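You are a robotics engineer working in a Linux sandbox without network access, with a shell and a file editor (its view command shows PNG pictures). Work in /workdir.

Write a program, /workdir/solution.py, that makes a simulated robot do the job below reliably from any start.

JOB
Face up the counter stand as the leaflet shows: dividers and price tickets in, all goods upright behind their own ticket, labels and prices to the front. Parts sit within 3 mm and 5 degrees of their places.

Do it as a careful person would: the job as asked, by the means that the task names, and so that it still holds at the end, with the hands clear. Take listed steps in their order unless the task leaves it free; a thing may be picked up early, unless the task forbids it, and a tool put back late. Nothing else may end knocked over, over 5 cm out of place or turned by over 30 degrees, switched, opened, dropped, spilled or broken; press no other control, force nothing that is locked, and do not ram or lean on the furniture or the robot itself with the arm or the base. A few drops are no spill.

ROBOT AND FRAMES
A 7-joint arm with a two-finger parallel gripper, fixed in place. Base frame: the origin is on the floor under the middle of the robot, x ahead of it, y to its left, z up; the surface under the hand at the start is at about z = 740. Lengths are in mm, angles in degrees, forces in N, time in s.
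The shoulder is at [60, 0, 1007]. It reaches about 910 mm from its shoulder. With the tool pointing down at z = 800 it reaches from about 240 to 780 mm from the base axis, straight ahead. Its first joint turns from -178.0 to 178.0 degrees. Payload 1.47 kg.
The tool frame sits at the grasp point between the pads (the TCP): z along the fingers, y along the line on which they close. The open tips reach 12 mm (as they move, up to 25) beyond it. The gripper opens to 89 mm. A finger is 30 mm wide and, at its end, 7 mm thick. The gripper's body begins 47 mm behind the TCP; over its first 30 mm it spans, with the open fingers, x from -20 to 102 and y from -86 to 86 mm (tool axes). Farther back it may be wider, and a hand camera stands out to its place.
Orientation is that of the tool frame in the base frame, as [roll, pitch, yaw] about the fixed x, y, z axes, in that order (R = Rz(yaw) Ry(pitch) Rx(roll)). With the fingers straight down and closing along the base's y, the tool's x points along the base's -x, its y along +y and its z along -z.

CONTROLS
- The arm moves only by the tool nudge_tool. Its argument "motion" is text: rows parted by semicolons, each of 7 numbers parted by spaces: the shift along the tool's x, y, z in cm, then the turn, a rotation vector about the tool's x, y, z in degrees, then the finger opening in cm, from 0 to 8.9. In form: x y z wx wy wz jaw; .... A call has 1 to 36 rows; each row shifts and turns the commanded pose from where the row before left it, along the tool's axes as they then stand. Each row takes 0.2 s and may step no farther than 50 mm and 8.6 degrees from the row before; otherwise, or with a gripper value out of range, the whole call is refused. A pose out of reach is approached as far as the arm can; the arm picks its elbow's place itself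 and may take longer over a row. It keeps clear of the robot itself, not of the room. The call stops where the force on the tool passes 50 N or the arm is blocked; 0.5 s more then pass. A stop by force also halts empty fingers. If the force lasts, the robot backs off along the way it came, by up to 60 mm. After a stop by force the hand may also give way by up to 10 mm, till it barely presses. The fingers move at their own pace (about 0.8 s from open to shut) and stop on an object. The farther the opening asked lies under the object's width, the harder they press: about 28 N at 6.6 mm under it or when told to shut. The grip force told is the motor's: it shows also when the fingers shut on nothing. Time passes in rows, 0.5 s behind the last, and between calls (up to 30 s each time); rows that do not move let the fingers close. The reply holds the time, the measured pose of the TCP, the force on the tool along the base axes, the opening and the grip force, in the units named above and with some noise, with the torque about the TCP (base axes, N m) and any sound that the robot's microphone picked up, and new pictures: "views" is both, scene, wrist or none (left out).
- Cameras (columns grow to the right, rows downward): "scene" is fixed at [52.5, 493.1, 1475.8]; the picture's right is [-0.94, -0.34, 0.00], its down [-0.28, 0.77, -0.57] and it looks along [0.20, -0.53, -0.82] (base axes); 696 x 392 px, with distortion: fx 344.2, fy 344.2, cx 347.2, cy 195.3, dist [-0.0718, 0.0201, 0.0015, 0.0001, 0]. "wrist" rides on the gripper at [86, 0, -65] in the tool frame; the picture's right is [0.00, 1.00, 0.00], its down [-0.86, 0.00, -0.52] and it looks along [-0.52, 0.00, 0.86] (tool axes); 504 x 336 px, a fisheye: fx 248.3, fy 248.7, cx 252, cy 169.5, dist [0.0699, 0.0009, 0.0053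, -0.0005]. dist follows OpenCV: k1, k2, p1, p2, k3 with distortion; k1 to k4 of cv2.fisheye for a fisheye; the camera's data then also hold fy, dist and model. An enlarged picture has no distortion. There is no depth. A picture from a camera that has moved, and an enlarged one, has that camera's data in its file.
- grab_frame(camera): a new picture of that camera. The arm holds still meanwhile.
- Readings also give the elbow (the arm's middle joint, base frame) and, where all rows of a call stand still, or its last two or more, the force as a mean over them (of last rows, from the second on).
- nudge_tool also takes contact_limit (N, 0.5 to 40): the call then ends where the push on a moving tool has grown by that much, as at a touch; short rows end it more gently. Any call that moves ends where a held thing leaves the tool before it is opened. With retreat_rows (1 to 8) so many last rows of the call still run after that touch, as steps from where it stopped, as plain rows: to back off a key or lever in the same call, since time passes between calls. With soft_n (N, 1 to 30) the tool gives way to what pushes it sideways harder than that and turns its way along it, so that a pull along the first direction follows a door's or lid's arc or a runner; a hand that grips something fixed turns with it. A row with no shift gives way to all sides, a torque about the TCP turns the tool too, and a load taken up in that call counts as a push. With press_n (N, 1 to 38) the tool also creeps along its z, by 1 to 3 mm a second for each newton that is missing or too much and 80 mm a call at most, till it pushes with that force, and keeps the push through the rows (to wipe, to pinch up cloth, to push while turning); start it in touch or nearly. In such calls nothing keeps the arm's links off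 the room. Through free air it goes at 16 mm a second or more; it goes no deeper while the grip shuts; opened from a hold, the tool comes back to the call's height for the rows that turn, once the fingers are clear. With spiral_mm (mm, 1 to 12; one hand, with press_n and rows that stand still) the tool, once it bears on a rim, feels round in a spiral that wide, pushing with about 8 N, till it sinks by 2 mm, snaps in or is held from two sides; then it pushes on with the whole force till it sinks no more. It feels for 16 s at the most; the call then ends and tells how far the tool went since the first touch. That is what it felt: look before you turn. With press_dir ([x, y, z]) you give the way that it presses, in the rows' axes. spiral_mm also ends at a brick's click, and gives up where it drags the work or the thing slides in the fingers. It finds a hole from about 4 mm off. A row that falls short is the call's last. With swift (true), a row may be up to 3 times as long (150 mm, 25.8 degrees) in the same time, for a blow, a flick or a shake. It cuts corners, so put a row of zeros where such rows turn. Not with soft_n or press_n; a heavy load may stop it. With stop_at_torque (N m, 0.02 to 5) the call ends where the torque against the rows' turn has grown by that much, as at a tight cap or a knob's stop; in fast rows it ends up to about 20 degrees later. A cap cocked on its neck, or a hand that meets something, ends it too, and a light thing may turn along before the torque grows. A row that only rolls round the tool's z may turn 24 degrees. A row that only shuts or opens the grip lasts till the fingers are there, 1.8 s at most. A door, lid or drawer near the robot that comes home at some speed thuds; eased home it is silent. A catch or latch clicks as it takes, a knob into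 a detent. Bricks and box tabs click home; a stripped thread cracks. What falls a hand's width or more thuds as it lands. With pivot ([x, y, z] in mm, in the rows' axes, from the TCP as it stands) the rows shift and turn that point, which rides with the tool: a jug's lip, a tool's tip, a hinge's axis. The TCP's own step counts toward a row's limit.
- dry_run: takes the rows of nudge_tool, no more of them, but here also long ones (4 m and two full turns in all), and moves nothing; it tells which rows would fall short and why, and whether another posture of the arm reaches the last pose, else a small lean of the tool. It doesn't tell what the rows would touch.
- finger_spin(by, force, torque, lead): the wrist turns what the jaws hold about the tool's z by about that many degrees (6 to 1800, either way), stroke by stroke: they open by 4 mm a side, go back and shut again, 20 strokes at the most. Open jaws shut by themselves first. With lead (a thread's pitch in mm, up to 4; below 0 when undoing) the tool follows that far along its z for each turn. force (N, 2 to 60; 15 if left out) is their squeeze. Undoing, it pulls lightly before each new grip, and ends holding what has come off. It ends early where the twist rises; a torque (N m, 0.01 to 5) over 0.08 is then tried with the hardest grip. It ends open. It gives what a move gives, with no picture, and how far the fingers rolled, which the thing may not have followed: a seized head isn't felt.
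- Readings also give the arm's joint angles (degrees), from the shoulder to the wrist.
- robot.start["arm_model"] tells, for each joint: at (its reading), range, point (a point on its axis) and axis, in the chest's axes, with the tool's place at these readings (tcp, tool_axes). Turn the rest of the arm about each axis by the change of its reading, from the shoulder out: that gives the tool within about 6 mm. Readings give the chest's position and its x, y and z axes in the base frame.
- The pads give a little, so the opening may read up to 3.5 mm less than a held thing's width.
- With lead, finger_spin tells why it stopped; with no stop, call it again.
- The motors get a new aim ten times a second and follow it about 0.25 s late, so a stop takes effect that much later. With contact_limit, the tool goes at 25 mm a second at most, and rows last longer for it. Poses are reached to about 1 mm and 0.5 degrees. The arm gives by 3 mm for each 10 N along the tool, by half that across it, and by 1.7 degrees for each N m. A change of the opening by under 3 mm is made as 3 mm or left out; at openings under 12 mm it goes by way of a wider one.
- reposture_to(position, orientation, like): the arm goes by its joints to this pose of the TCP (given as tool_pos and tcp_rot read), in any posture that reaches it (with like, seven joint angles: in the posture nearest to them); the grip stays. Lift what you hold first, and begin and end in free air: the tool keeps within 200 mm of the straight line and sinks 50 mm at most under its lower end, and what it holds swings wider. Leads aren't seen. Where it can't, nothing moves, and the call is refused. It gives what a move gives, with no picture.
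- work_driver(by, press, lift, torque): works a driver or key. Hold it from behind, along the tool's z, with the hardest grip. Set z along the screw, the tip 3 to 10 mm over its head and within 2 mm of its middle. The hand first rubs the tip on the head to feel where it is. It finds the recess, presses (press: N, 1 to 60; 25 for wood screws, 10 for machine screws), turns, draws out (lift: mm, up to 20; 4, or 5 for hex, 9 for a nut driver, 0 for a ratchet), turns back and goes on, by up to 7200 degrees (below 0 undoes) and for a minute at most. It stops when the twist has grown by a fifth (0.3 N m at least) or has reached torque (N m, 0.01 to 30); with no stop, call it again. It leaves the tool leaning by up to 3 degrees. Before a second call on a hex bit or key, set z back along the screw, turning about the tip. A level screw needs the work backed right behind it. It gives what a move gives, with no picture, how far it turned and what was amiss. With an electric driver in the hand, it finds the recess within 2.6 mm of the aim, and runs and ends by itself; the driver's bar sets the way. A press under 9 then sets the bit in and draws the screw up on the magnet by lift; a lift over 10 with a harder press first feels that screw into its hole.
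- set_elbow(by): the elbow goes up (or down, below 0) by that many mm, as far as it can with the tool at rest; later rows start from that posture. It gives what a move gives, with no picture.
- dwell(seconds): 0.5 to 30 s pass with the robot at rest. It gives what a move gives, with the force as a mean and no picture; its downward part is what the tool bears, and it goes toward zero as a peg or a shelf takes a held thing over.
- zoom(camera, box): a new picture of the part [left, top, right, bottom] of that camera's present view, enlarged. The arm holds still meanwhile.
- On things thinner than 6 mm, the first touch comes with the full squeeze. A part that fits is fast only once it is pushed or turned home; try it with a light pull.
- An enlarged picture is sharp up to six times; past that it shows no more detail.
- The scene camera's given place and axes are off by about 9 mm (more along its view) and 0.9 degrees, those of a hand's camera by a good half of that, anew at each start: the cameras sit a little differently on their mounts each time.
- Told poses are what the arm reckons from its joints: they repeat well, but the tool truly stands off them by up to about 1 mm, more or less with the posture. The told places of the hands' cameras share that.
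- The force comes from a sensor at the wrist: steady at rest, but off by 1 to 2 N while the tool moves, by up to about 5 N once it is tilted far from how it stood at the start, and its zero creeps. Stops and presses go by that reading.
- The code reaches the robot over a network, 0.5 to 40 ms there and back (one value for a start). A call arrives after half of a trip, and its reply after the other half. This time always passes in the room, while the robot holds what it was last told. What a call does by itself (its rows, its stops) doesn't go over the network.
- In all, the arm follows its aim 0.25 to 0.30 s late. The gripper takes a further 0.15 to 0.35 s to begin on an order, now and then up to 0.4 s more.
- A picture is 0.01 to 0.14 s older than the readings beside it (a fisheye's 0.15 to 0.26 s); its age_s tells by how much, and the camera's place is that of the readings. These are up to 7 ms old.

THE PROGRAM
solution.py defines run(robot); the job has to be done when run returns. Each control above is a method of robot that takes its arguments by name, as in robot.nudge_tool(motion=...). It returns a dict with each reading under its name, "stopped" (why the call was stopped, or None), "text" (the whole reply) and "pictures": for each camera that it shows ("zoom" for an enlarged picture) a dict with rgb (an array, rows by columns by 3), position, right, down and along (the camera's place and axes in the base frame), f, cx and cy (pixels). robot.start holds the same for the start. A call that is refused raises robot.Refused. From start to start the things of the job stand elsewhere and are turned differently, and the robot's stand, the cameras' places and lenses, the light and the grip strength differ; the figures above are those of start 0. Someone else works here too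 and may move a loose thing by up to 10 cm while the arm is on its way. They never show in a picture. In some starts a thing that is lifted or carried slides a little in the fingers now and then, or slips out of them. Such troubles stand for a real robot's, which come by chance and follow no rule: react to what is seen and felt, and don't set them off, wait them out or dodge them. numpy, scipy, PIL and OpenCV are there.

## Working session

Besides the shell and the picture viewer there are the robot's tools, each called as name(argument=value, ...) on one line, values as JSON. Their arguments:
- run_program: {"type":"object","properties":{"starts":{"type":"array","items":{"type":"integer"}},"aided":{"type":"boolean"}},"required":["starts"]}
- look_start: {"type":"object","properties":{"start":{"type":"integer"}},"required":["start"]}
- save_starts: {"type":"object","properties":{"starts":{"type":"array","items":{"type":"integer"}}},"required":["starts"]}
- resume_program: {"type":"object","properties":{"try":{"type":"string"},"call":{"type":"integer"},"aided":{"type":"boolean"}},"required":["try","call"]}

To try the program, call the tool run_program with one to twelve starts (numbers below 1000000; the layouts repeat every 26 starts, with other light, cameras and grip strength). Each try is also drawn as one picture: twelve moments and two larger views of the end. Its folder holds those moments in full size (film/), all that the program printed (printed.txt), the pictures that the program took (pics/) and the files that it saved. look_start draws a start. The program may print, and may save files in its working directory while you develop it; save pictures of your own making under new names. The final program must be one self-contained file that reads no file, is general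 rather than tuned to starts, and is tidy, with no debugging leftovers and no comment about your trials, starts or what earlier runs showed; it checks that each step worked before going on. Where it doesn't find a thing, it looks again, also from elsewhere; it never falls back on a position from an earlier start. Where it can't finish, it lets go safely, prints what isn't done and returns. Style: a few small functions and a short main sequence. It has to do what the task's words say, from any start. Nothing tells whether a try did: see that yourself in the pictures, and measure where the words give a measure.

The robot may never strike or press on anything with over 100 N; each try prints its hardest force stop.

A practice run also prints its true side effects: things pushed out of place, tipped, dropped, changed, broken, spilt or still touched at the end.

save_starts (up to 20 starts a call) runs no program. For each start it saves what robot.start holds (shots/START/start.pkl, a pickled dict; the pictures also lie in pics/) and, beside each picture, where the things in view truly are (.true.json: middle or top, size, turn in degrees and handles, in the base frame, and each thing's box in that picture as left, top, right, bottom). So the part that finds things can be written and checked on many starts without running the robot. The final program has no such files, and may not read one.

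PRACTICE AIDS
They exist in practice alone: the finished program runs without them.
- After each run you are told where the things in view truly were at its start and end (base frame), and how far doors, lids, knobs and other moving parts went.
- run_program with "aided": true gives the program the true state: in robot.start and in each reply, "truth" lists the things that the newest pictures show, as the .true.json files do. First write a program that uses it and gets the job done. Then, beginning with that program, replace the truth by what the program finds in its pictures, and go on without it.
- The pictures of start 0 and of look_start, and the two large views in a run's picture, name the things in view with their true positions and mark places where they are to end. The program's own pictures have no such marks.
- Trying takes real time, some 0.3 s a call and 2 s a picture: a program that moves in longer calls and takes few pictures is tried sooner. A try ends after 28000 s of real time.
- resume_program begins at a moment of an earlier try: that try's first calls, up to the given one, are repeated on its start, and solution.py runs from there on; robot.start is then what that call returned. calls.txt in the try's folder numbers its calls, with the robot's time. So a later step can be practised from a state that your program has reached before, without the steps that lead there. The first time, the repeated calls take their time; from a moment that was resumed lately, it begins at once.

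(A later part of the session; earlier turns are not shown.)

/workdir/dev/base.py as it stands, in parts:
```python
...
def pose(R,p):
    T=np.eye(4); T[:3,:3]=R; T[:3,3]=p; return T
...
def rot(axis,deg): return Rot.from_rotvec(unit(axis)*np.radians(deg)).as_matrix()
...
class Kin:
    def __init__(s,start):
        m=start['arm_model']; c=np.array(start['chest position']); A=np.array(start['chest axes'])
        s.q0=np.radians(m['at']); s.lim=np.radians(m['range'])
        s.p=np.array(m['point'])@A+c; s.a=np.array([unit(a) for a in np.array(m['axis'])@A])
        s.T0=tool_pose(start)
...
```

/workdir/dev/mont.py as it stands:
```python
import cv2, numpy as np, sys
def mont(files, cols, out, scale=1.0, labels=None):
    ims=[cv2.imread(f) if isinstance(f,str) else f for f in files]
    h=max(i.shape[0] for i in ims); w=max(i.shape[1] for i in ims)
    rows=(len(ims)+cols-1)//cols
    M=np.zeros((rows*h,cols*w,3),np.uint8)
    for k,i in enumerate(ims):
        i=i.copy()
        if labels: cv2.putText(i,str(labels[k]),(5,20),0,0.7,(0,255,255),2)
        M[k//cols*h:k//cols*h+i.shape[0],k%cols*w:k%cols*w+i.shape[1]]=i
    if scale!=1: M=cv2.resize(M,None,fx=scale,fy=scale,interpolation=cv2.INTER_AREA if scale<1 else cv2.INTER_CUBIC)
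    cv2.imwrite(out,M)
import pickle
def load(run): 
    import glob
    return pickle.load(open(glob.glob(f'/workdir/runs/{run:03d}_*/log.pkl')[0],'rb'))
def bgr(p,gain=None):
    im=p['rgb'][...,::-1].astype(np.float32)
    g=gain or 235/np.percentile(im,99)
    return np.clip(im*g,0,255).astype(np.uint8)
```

View /workdir/runs/007_start4/film.png

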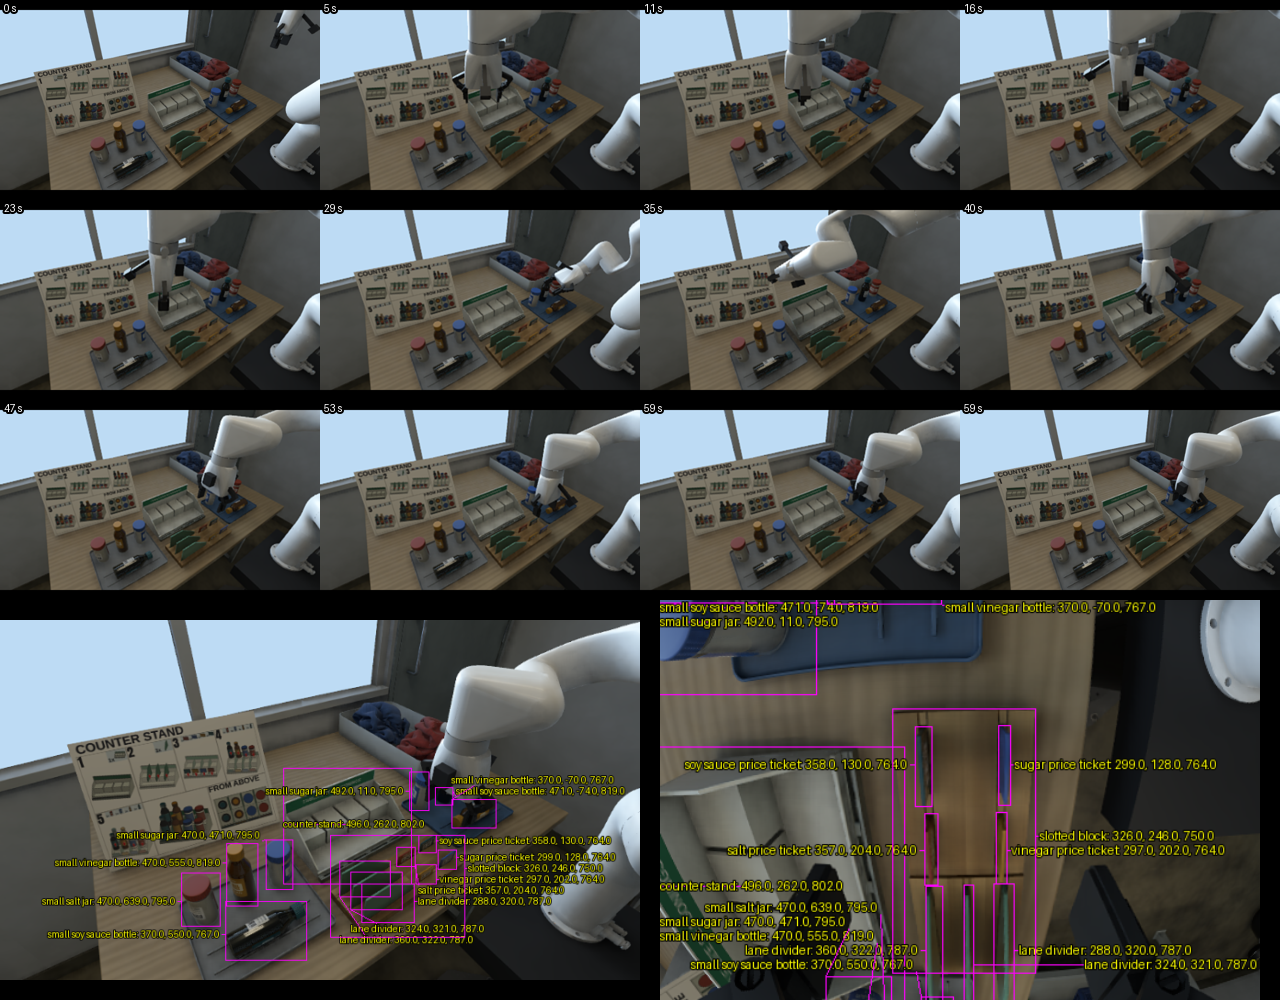

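View /workdir/dev/a.png

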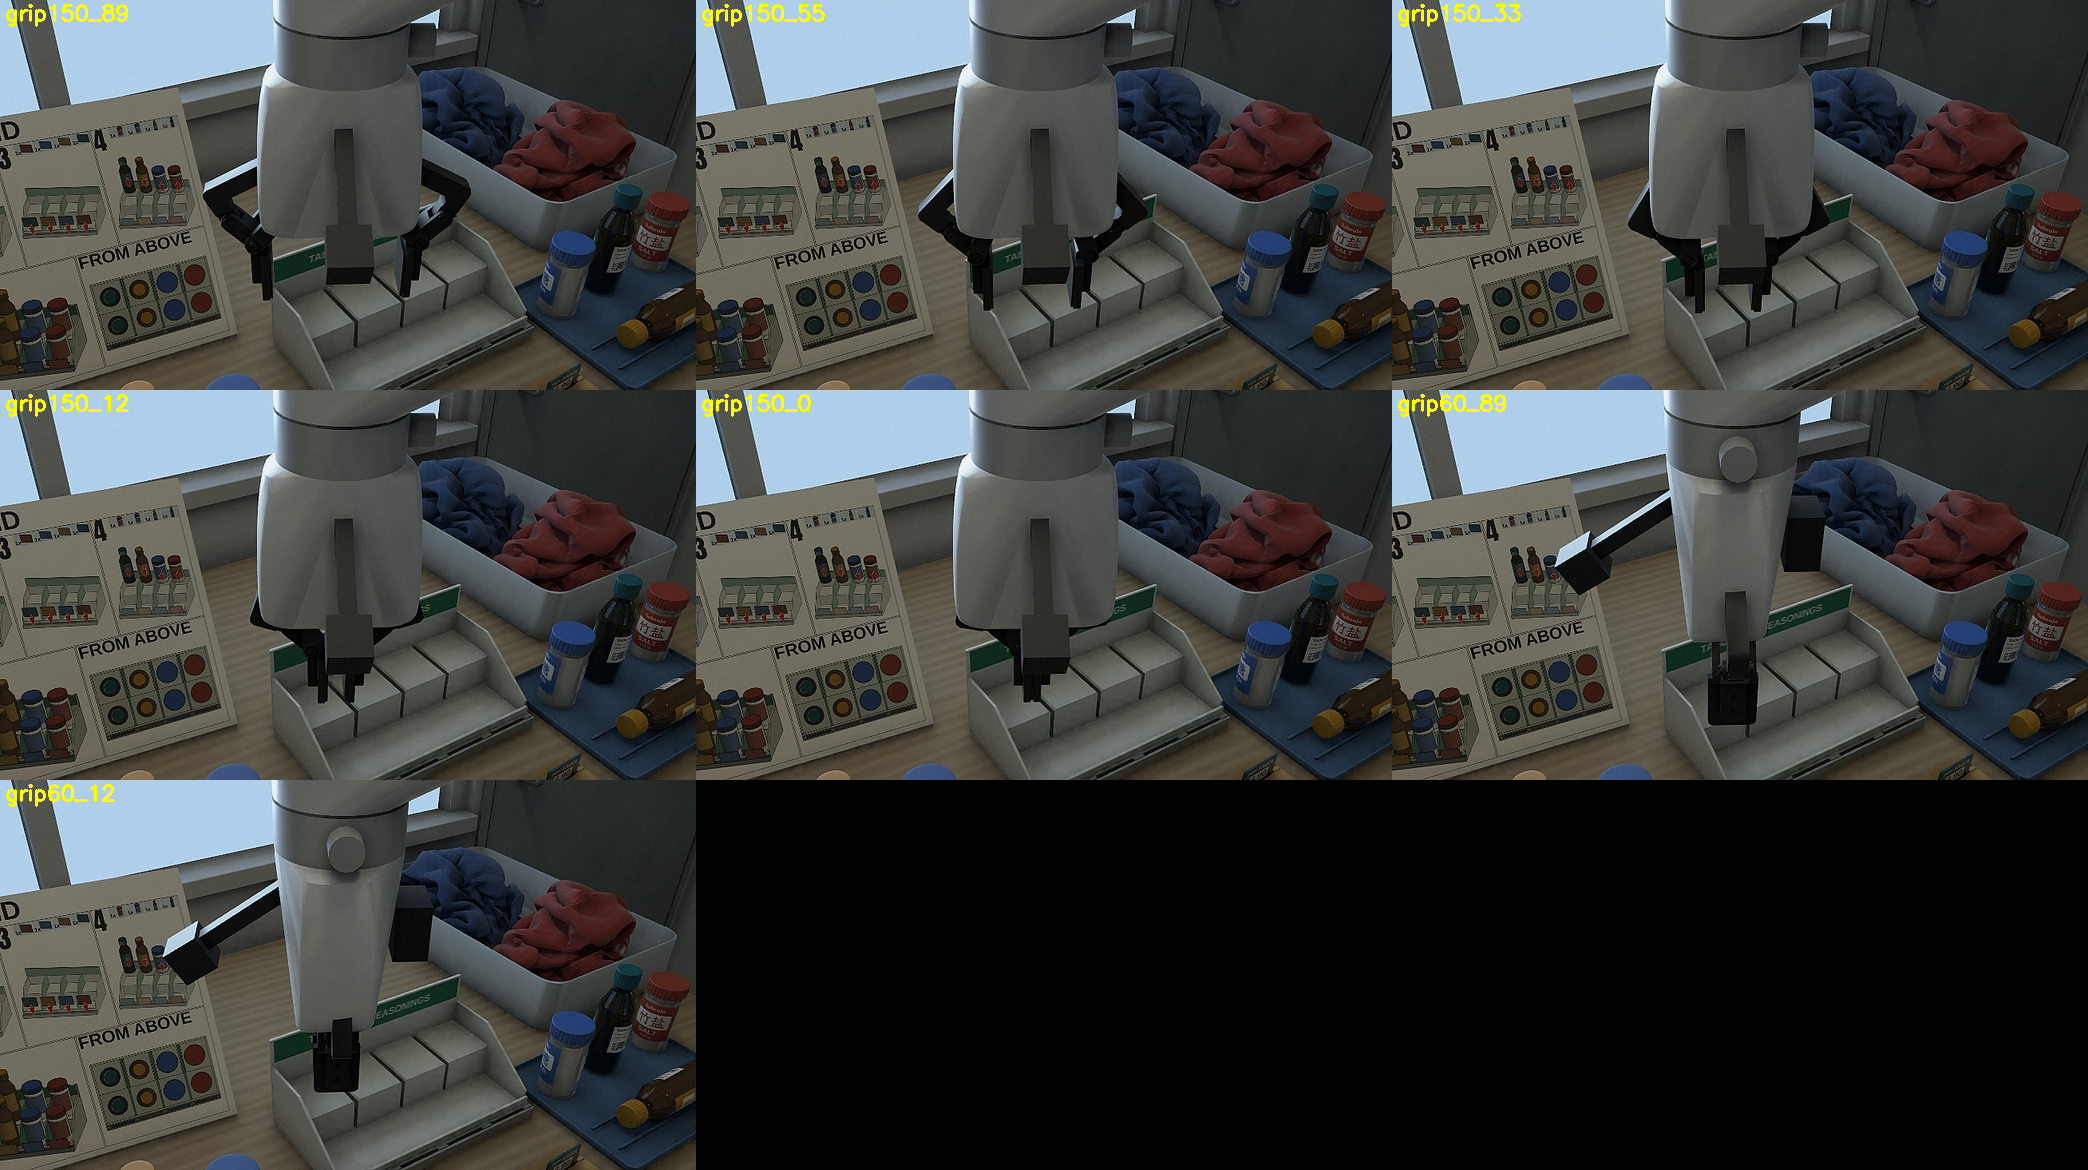

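```bash
cd /workdir/dev; python3 -c "
from mont import *
L=load(7)
print([(i,p['tag'],round(p['f'])) for i,p in enumerate(L)][15:])
idx=[i for i,p in enumerate(L) if not p['tag'].startswith('grip') and p['f']>300 and i>16]
idx=[i for i in idx if i not in (18,19)][:16]
mont([bgr(L[i]) for i in idx],4,'a.png',labels=idx)
"
```

```text
[(15, 'grip60_89', 680), (16, 'grip60_12', 680), (17, 'railend', 248), (18, 'railend', 1880), (19, 'railend', 1010), (20, 'railend2', 248), (21, 'railend2', 1880), (22, 'railend2', 1010), (23, 'railend3', 248), (24, 'railend3', 1880), (25, 'railend3', 1010), (26, 'leaf', 248), (27, 'leaf', 1366), (28, 'leaf', 572), (29, 'div', 248), (30, 'div', 739), (31, 'div2', 248), (32, 'div2', 739), (33, 'div3', 248), (34, 'div3', 1366), (35, 'div3', 739), (36, 'tick', 248), (37, 'tick', 1366), (38, 'tick', 572), (39, 'tick2', 248), (40, 'tick2', 1366), (41, 'tick2', 572)]
```

View /workdir/dev/a.png

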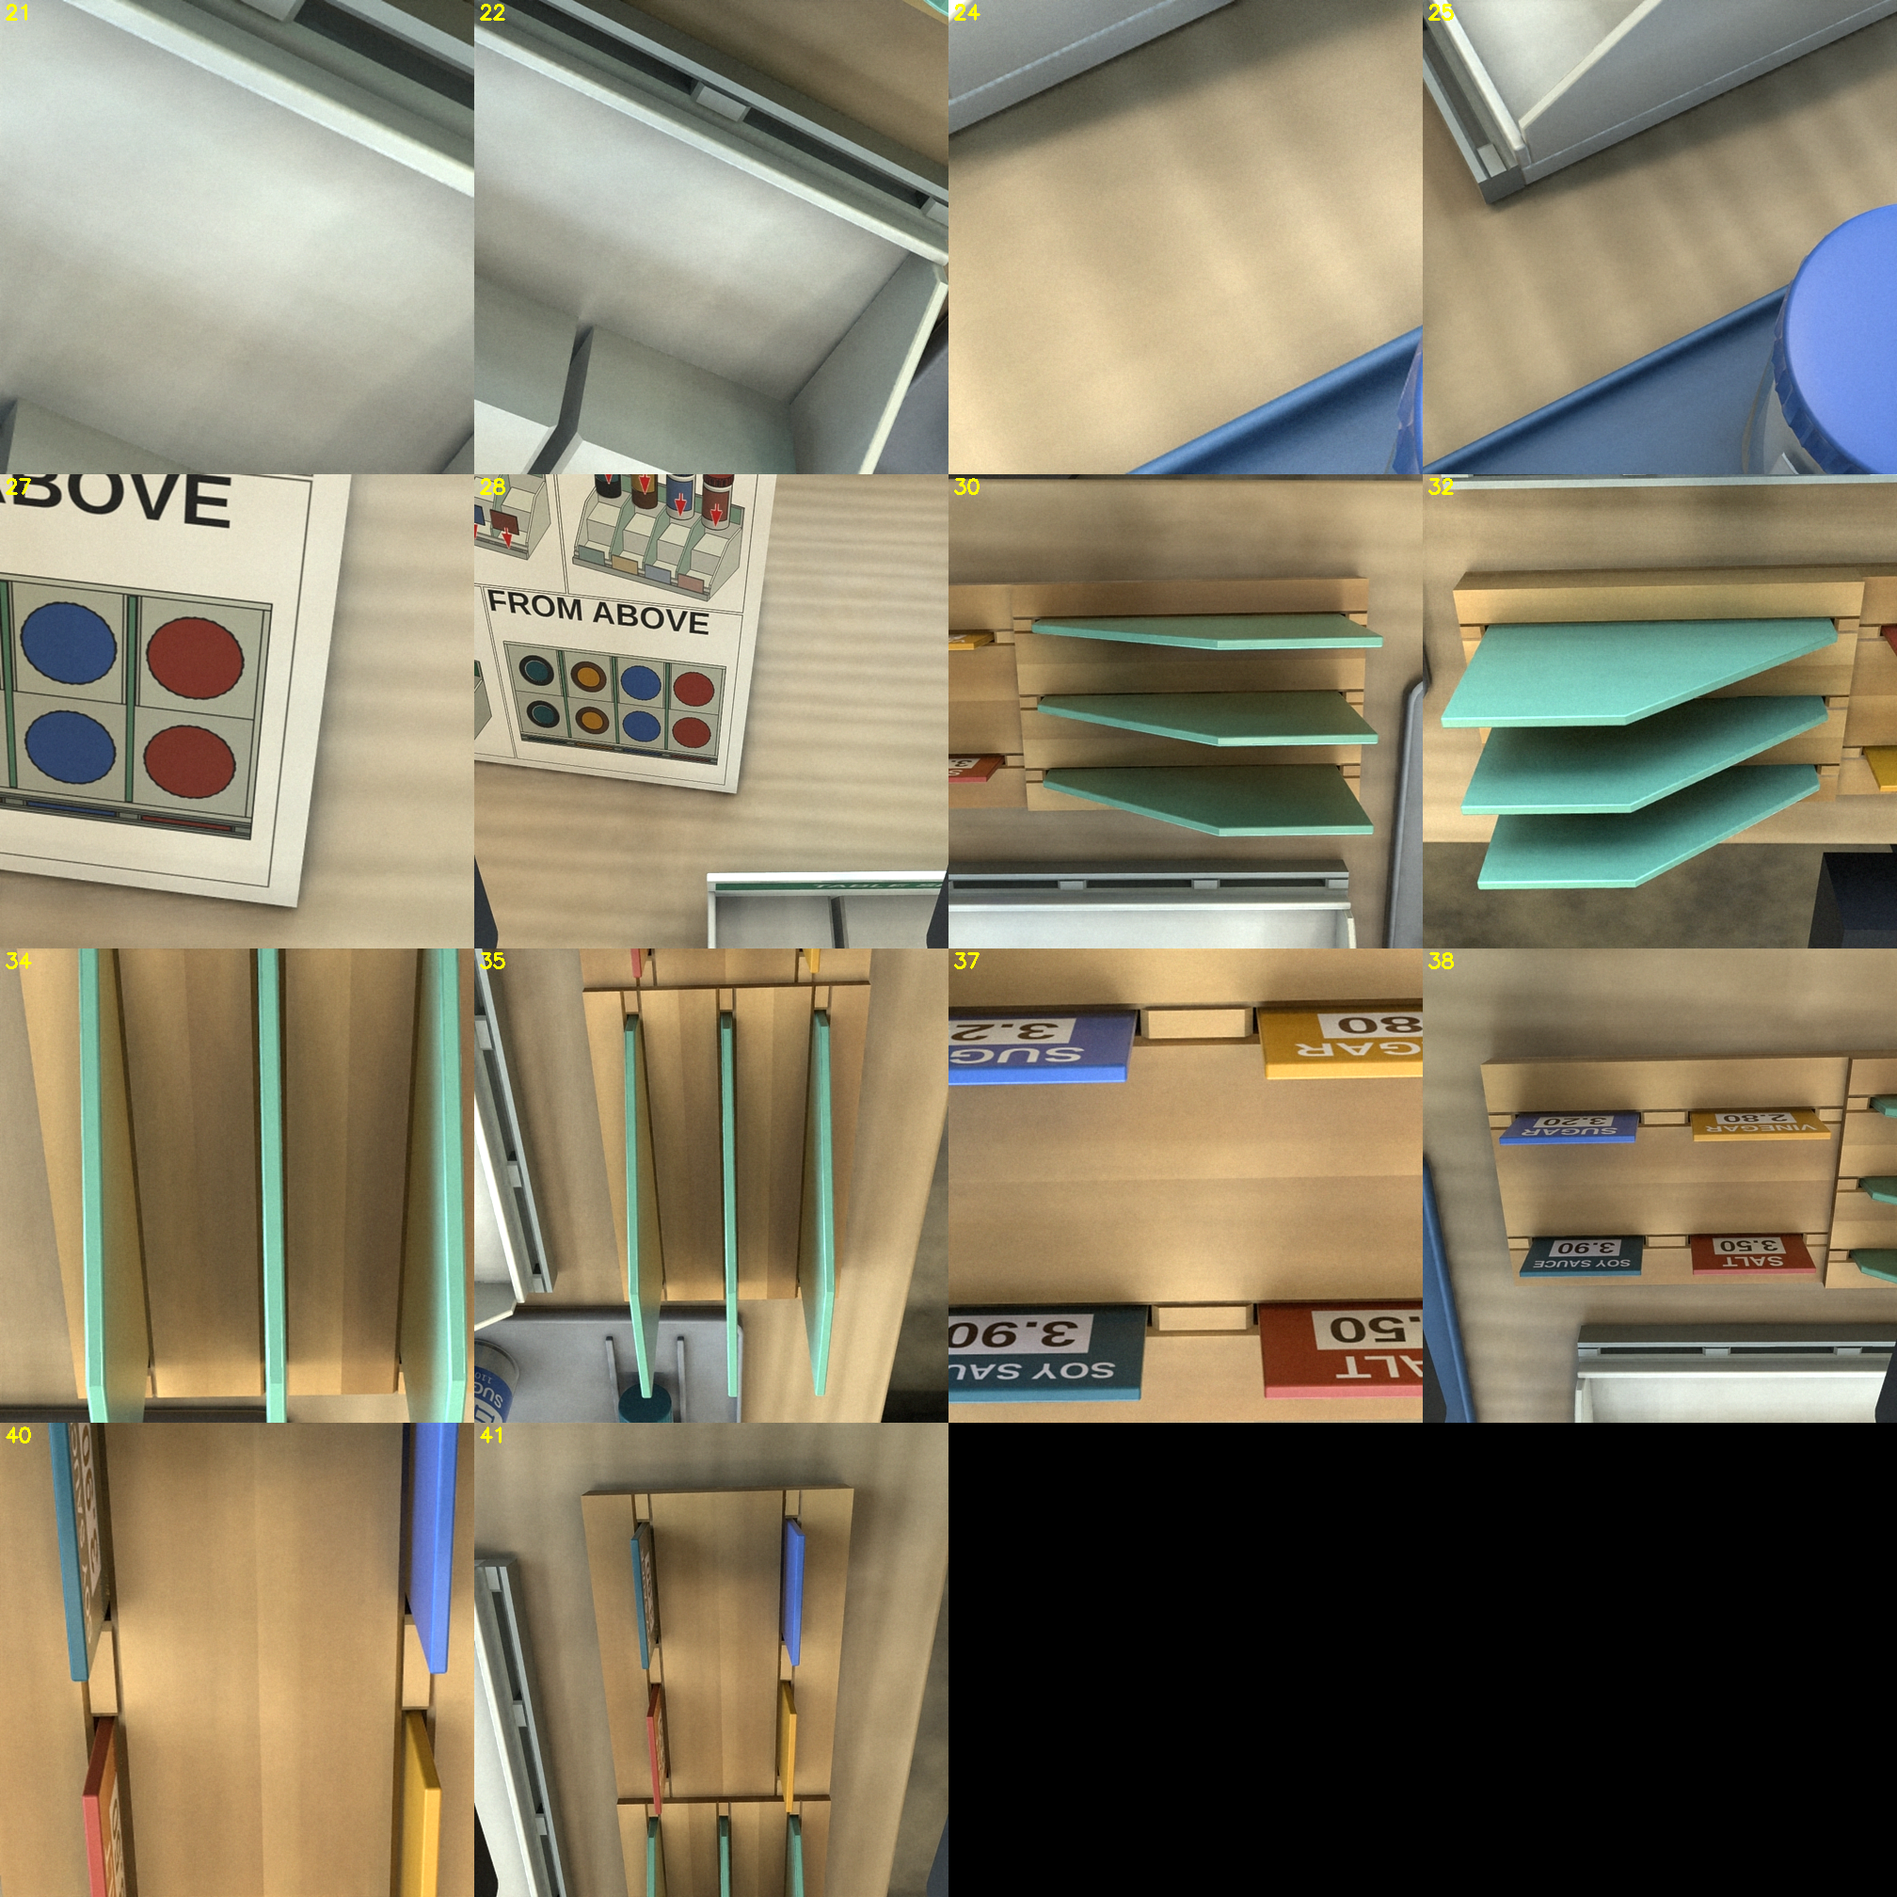

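```bash
cd /workdir/dev; python3 -c "
from mont import *
L=load(7)
im=bgr(L[28])
c=cv2.resize(im[160:320,15:285],None,fx=6,fy=6,interpolation=cv2.INTER_CUBIC)
cv2.imwrite('a.png',c)
L=load(6)
mont([bgr(L[i]) for i in (6,11,14,17)],2,'b.png',scale=2)
"
```

```text
(no output)
```

View /workdir/dev/a.png

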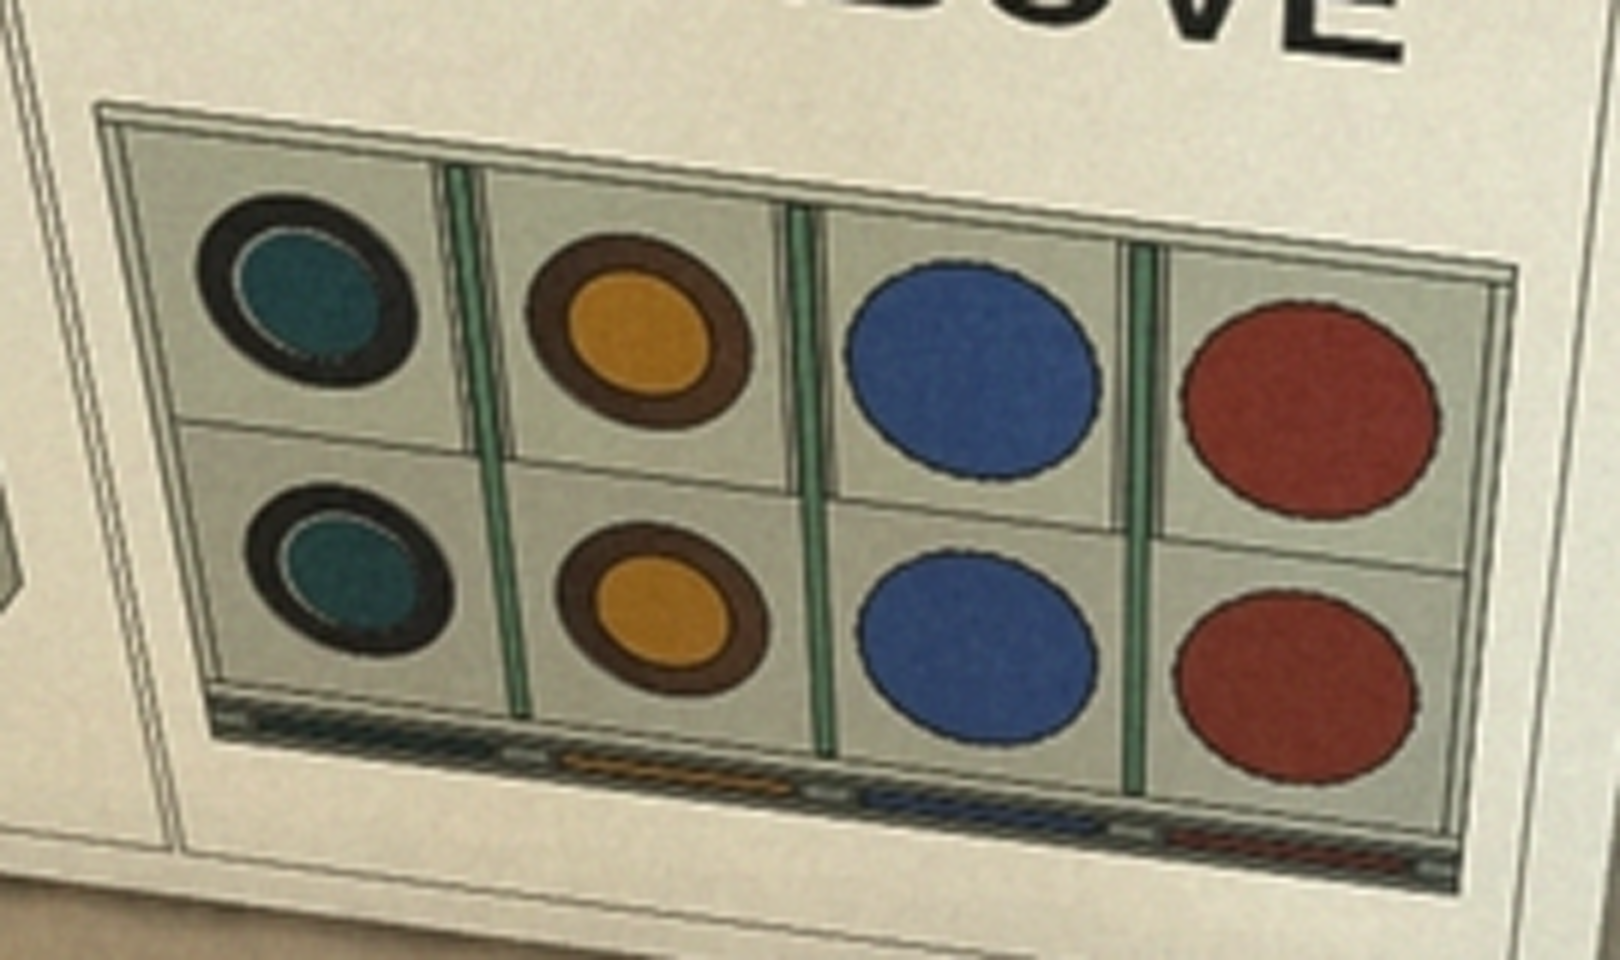

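View /workdir/dev/b.png

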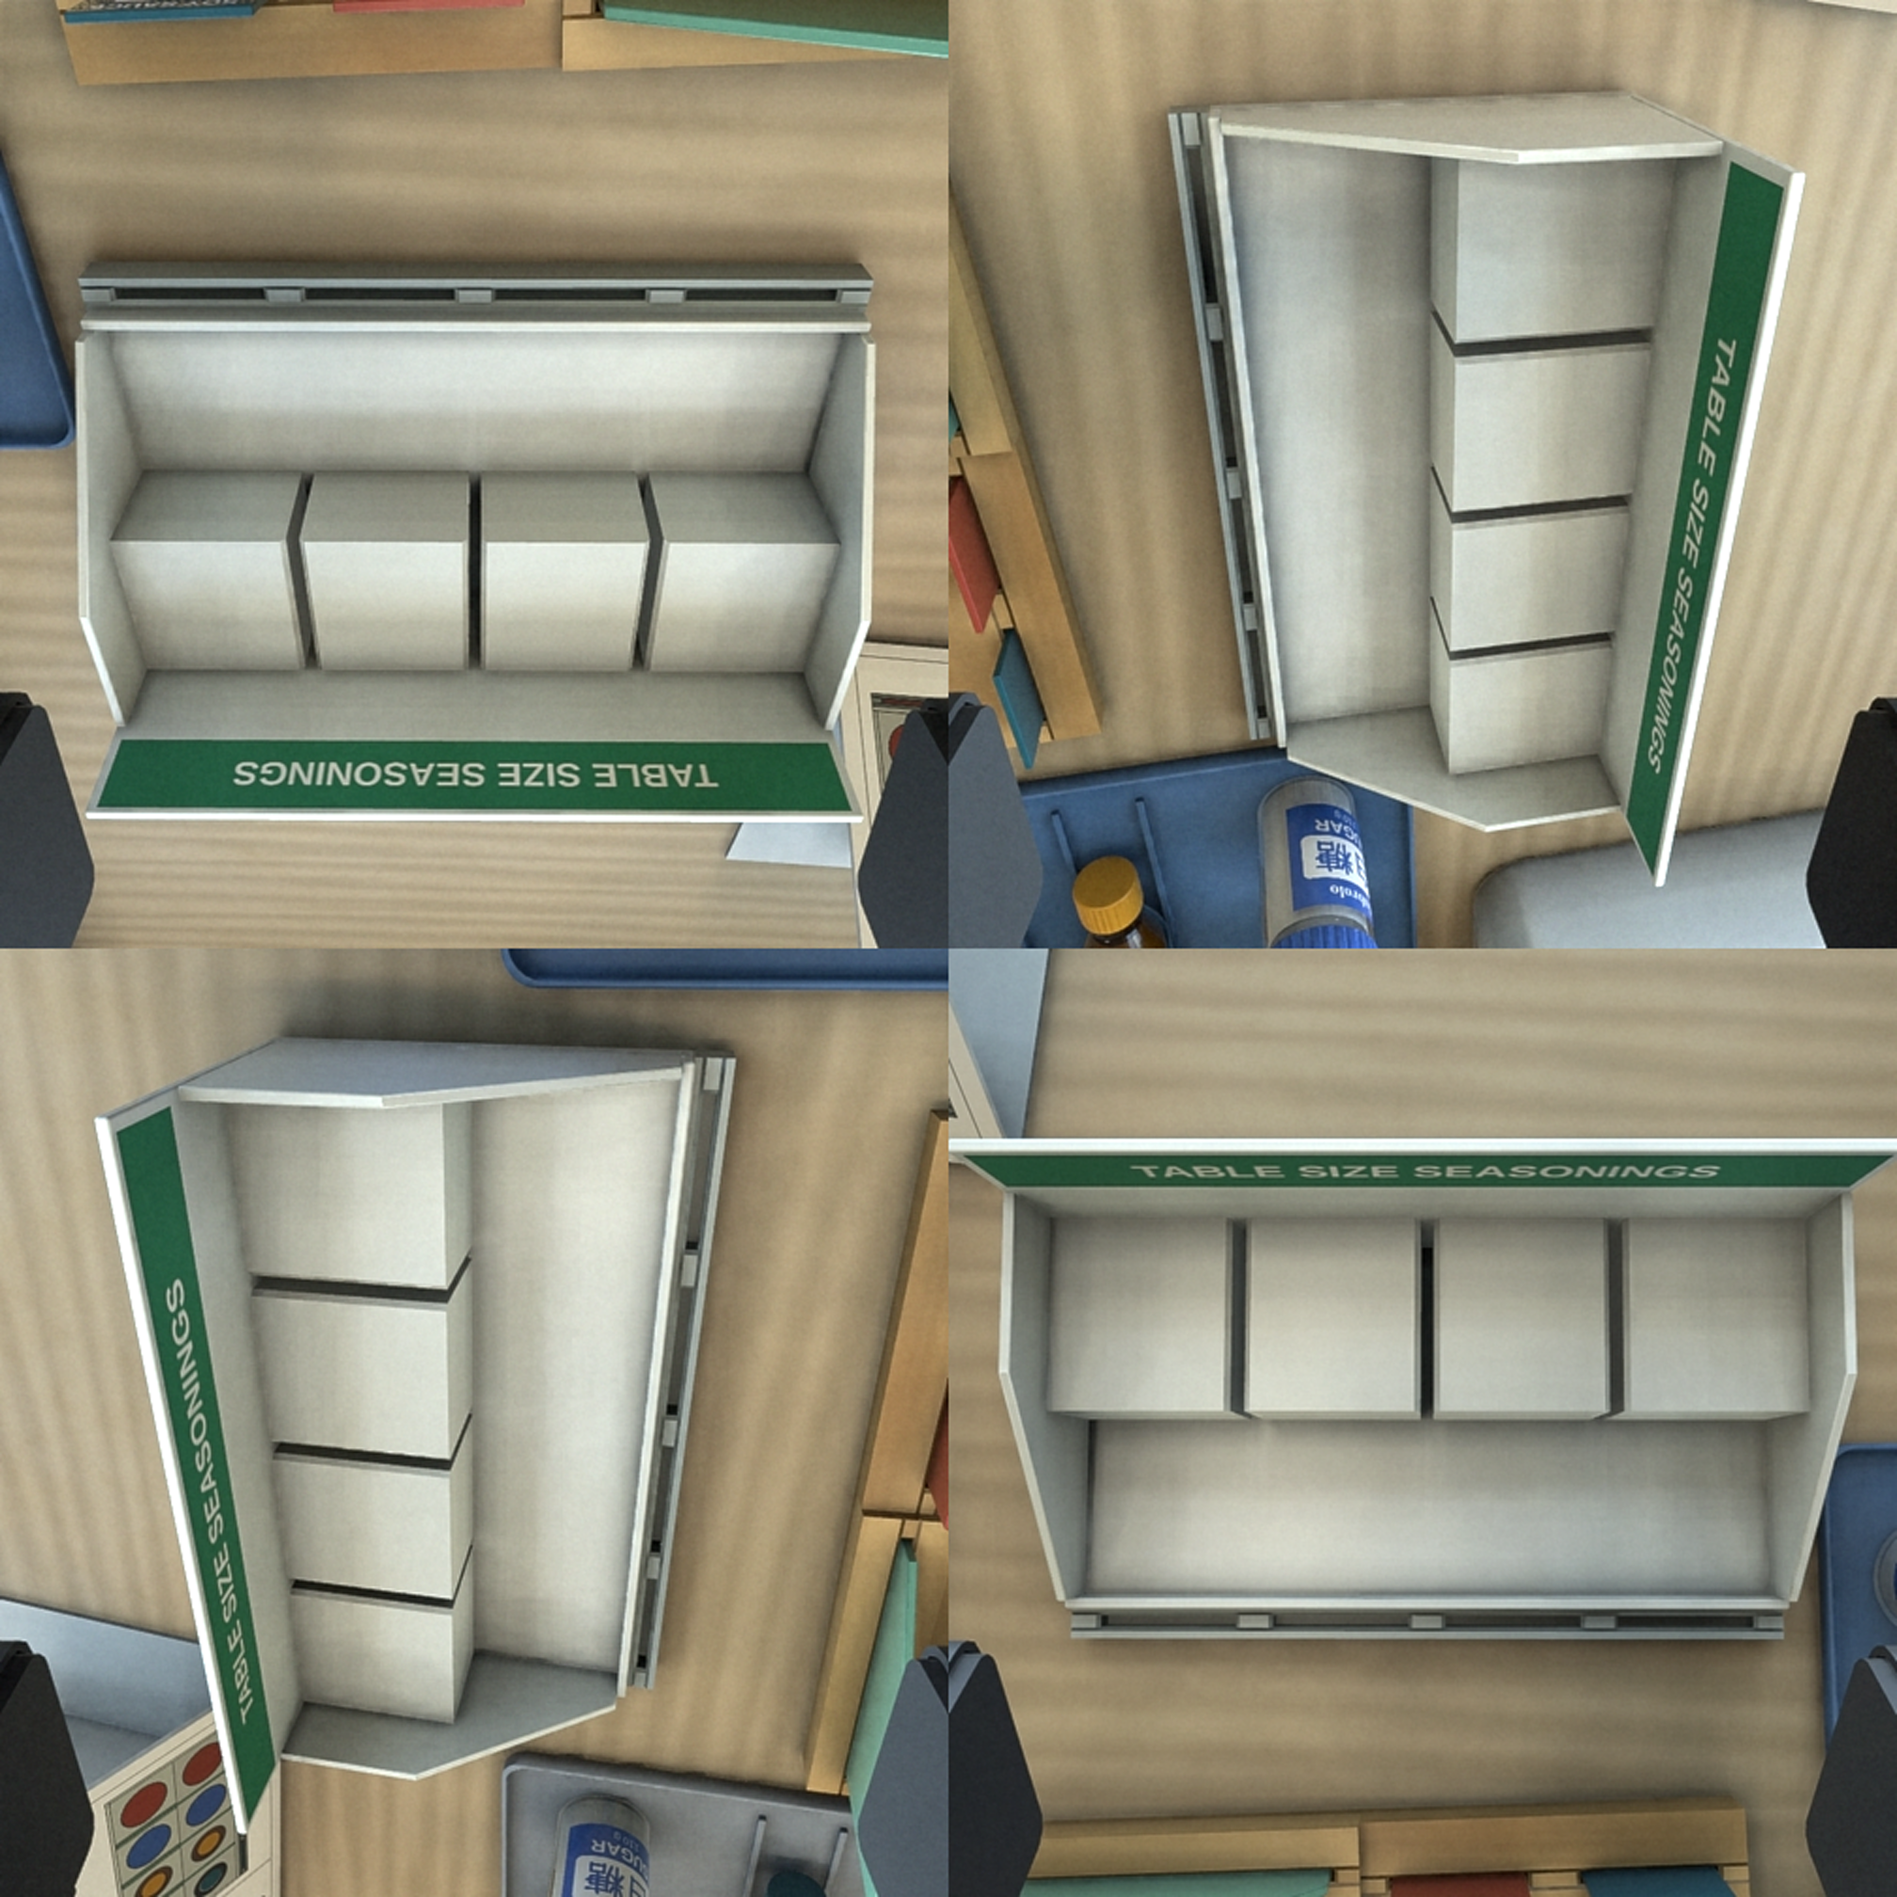

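```bash
cd /workdir/dev; cat > m1.py <<'E'
from mont import *
from base import *
from scipy.optimize import least_squares
L=load(7); im=bgr(L[28])
src=(np.array([[96,102],[1517,267],[1458,893],[213,738]],np.float32)+.5)/6-.5+[15,160]
k=5
dst=np.array([[-140,80],[140,80],[140,-80],[-140,-80]],np.float32)*[k,-k]+[150*k,90*k]
H=cv2.getPerspectiveTransform(src.astype(np.float32),dst.astype(np.float32))
r=cv2.warpPerspective(im,H,(300*k,180*k),flags=cv2.INTER_CUBIC); cv2.imwrite('a.png',r)
hsv=cv2.cvtColor(r,cv2.COLOR_BGR2HSV)
m=((hsv[...,1]>90)|(hsv[...,2]<95)).astype(np.uint8)
m=cv2.morphologyEx(cv2.morphologyEx(m,cv2.MORPH_CLOSE,np.ones((15,15))),cv2.MORPH_OPEN,np.ones((71,71)))
n,lab,st,c=cv2.connectedComponentsWithStats(m)
for i in range(1,n): print(np.round((c[i]-[150*k,90*k])/[k,-k],1),st[i,2:4]/k)
L=load(6); V=[L[i] for i in (6,11,14,17)]
P={
'hdrTR':[(100,821),(1686,884),(120,1150),None],   # green top right(+x)
'hdrTL':[(865,825),(1817,192),(253,1852),None],
'hdrBR':[(125,753),(1656,822),(173,1127),(1885,1209)],
'hdrBL':[(841,756),(1763,164),(281,1794),(1028,1208)],
'topR':[(89,832),(1692,902),(98,1138),None],
'topL':[(878,837),(1838,178),(243,1867),None],
'sideR_o':[(81,630),(1514,847),(389,1117),(1891,1400)],
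'sideL_o':[(887,632),(1547,153),(425,1812),(1019,1397)],
'sideRb_o':[(115,740),(1650,825),(182,1107),(1887,1214)],
'sideRf_o':[(77,348),(1312,772),(692,1088),(1832,1630)],
'sideLf_o':[(891,349),(1243,125),(627,1737),(1085,1630)],
'lipR_f':[(83,328),(1303,760),(706,1083),(1823,1639)],
'lipL_f':[(887,328),(1232,121),(637,1727),(1085,1639)],
'railR_top':[(80,283),(1273,752),(749,1078),(1817,1669)],
'railL_top':[(889,286),(1189,115),(666,1719),(1091,1668)],
'risR':[(113,549),(1476,787),None,(1842,1437)],
'risL':[(856,553),None,(461,1754),(1068,1437)],
'floorR':[(146,479),(1456,718),None,(1792,1447)],
'floorL':[(823,481),None,(483,1680),(1112,1446)],
'risBR':[(150,682),(1629,769),None,(1839,1243)],
'risBL':[(818,684),None,(311,1733),(1072,1241)],
'slot0R':[(471,551),(1479,536),(459,1482),(1467,1437)],
'slot0L':[(496,551),(1479,518),(459,1499),(1440,1437)],
'slotL_L':[(679,552),(1481,345),(460,1643),(1247,1437)],
'slotR_R':[(288,550),(1477,674),(453,1309),(1660,1437)],
}
off=[(0,0),(966,0),(0,966),(966,966)]
S=pose(rot([0,0,1],-91),[531,214,740])
names=list(P)
def proj(p,X,d):
    R=np.array([p['right'],p['down'],p['along']]); c=R@(X-p['position'])
    c=Rot.from_rotvec(d[3:]/100).apply(c+d[:3])
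    return np.array([p['f']*c[0]/c[2]+p['cx'],p['f']*c[1]/c[2]+p['cy']])
def res(x):
    out=list(x[:6]*0.05)
    for j,n in enumerate(names):
        X=S[:3,:3]@x[6+3*j:9+3*j]+S[:3,3]
        for v,o,uv in zip(V,off,P[n]):
            if uv: out+=list(proj(v,X,x[:6])-((np.subtract(uv,o)+.5)*1008/966/2-.5))
    return out
s=least_squares(res,np.zeros(6+3*len(names)),loss='soft_l1')
print(s.x[:6],np.std(s.fun))
for j,n in enumerate(names): print(n,np.round(s.x[6+3*j:9+3*j],1))
E
python3 m1.py
```

```text
[33.4 40.9] [50. 50.]
[101.6  41. ] [49.8 49.6]
[-102.6   41.3] [43.6 43.4]
[-34.5  41. ] [44.2 44.2]
[ 33.6 -29. ] [50.  50.2]
[101.7 -29. ] [49.8 49.8]
[-102.5  -28.5] [43.4 43.4]
[-34.4 -28.7] [44. 44.]
[ -1.70119919   0.93787021 -14.86328253  -0.92445554   0.96341876
   0.07204733] 0.6812178664440603
hdrTR [133.3  75.5 114.7]
hdrTL [-131.8   74.6  116.6]
hdrBR [133.   74.3  87.8]
hdrBL [-132.    74.6   87.9]
topR [137.1  77.5 119.1]
topL [-135.9   77.3  120.1]
sideR_o [136.5  15.7  82.5]
sideL_o [-136.1   16.    82. ]
sideRb_o [137.   74.   82.2]
sideRf_o [136.6 -61.9  28. ]
sideLf_o [-135.6  -62.2   27.1]
lipR_f [136.5 -65.7  20.3]
lipL_f [-136.   -66.1   20.5]
railR_top [136.9 -78.4  12.3]
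railL_top [-136.5  -78.3   12.8]
risR [132.9   6.2  52. ]
risL [-132.4    6.4   52.6]
floorR [131.5   5.2  11.3]
floorL [-132.4    6.3    8.8]
risBR [132.4  72.9  55. ]
risBL [-132.2   74.    53.8]
slot0R [ 4.6  6.3 51.1]
slot0L [-4.   6.3 51.3]
slotL_L [-70.3   6.2  52.1]
slotR_R [70.6  6.6 51. ]
```

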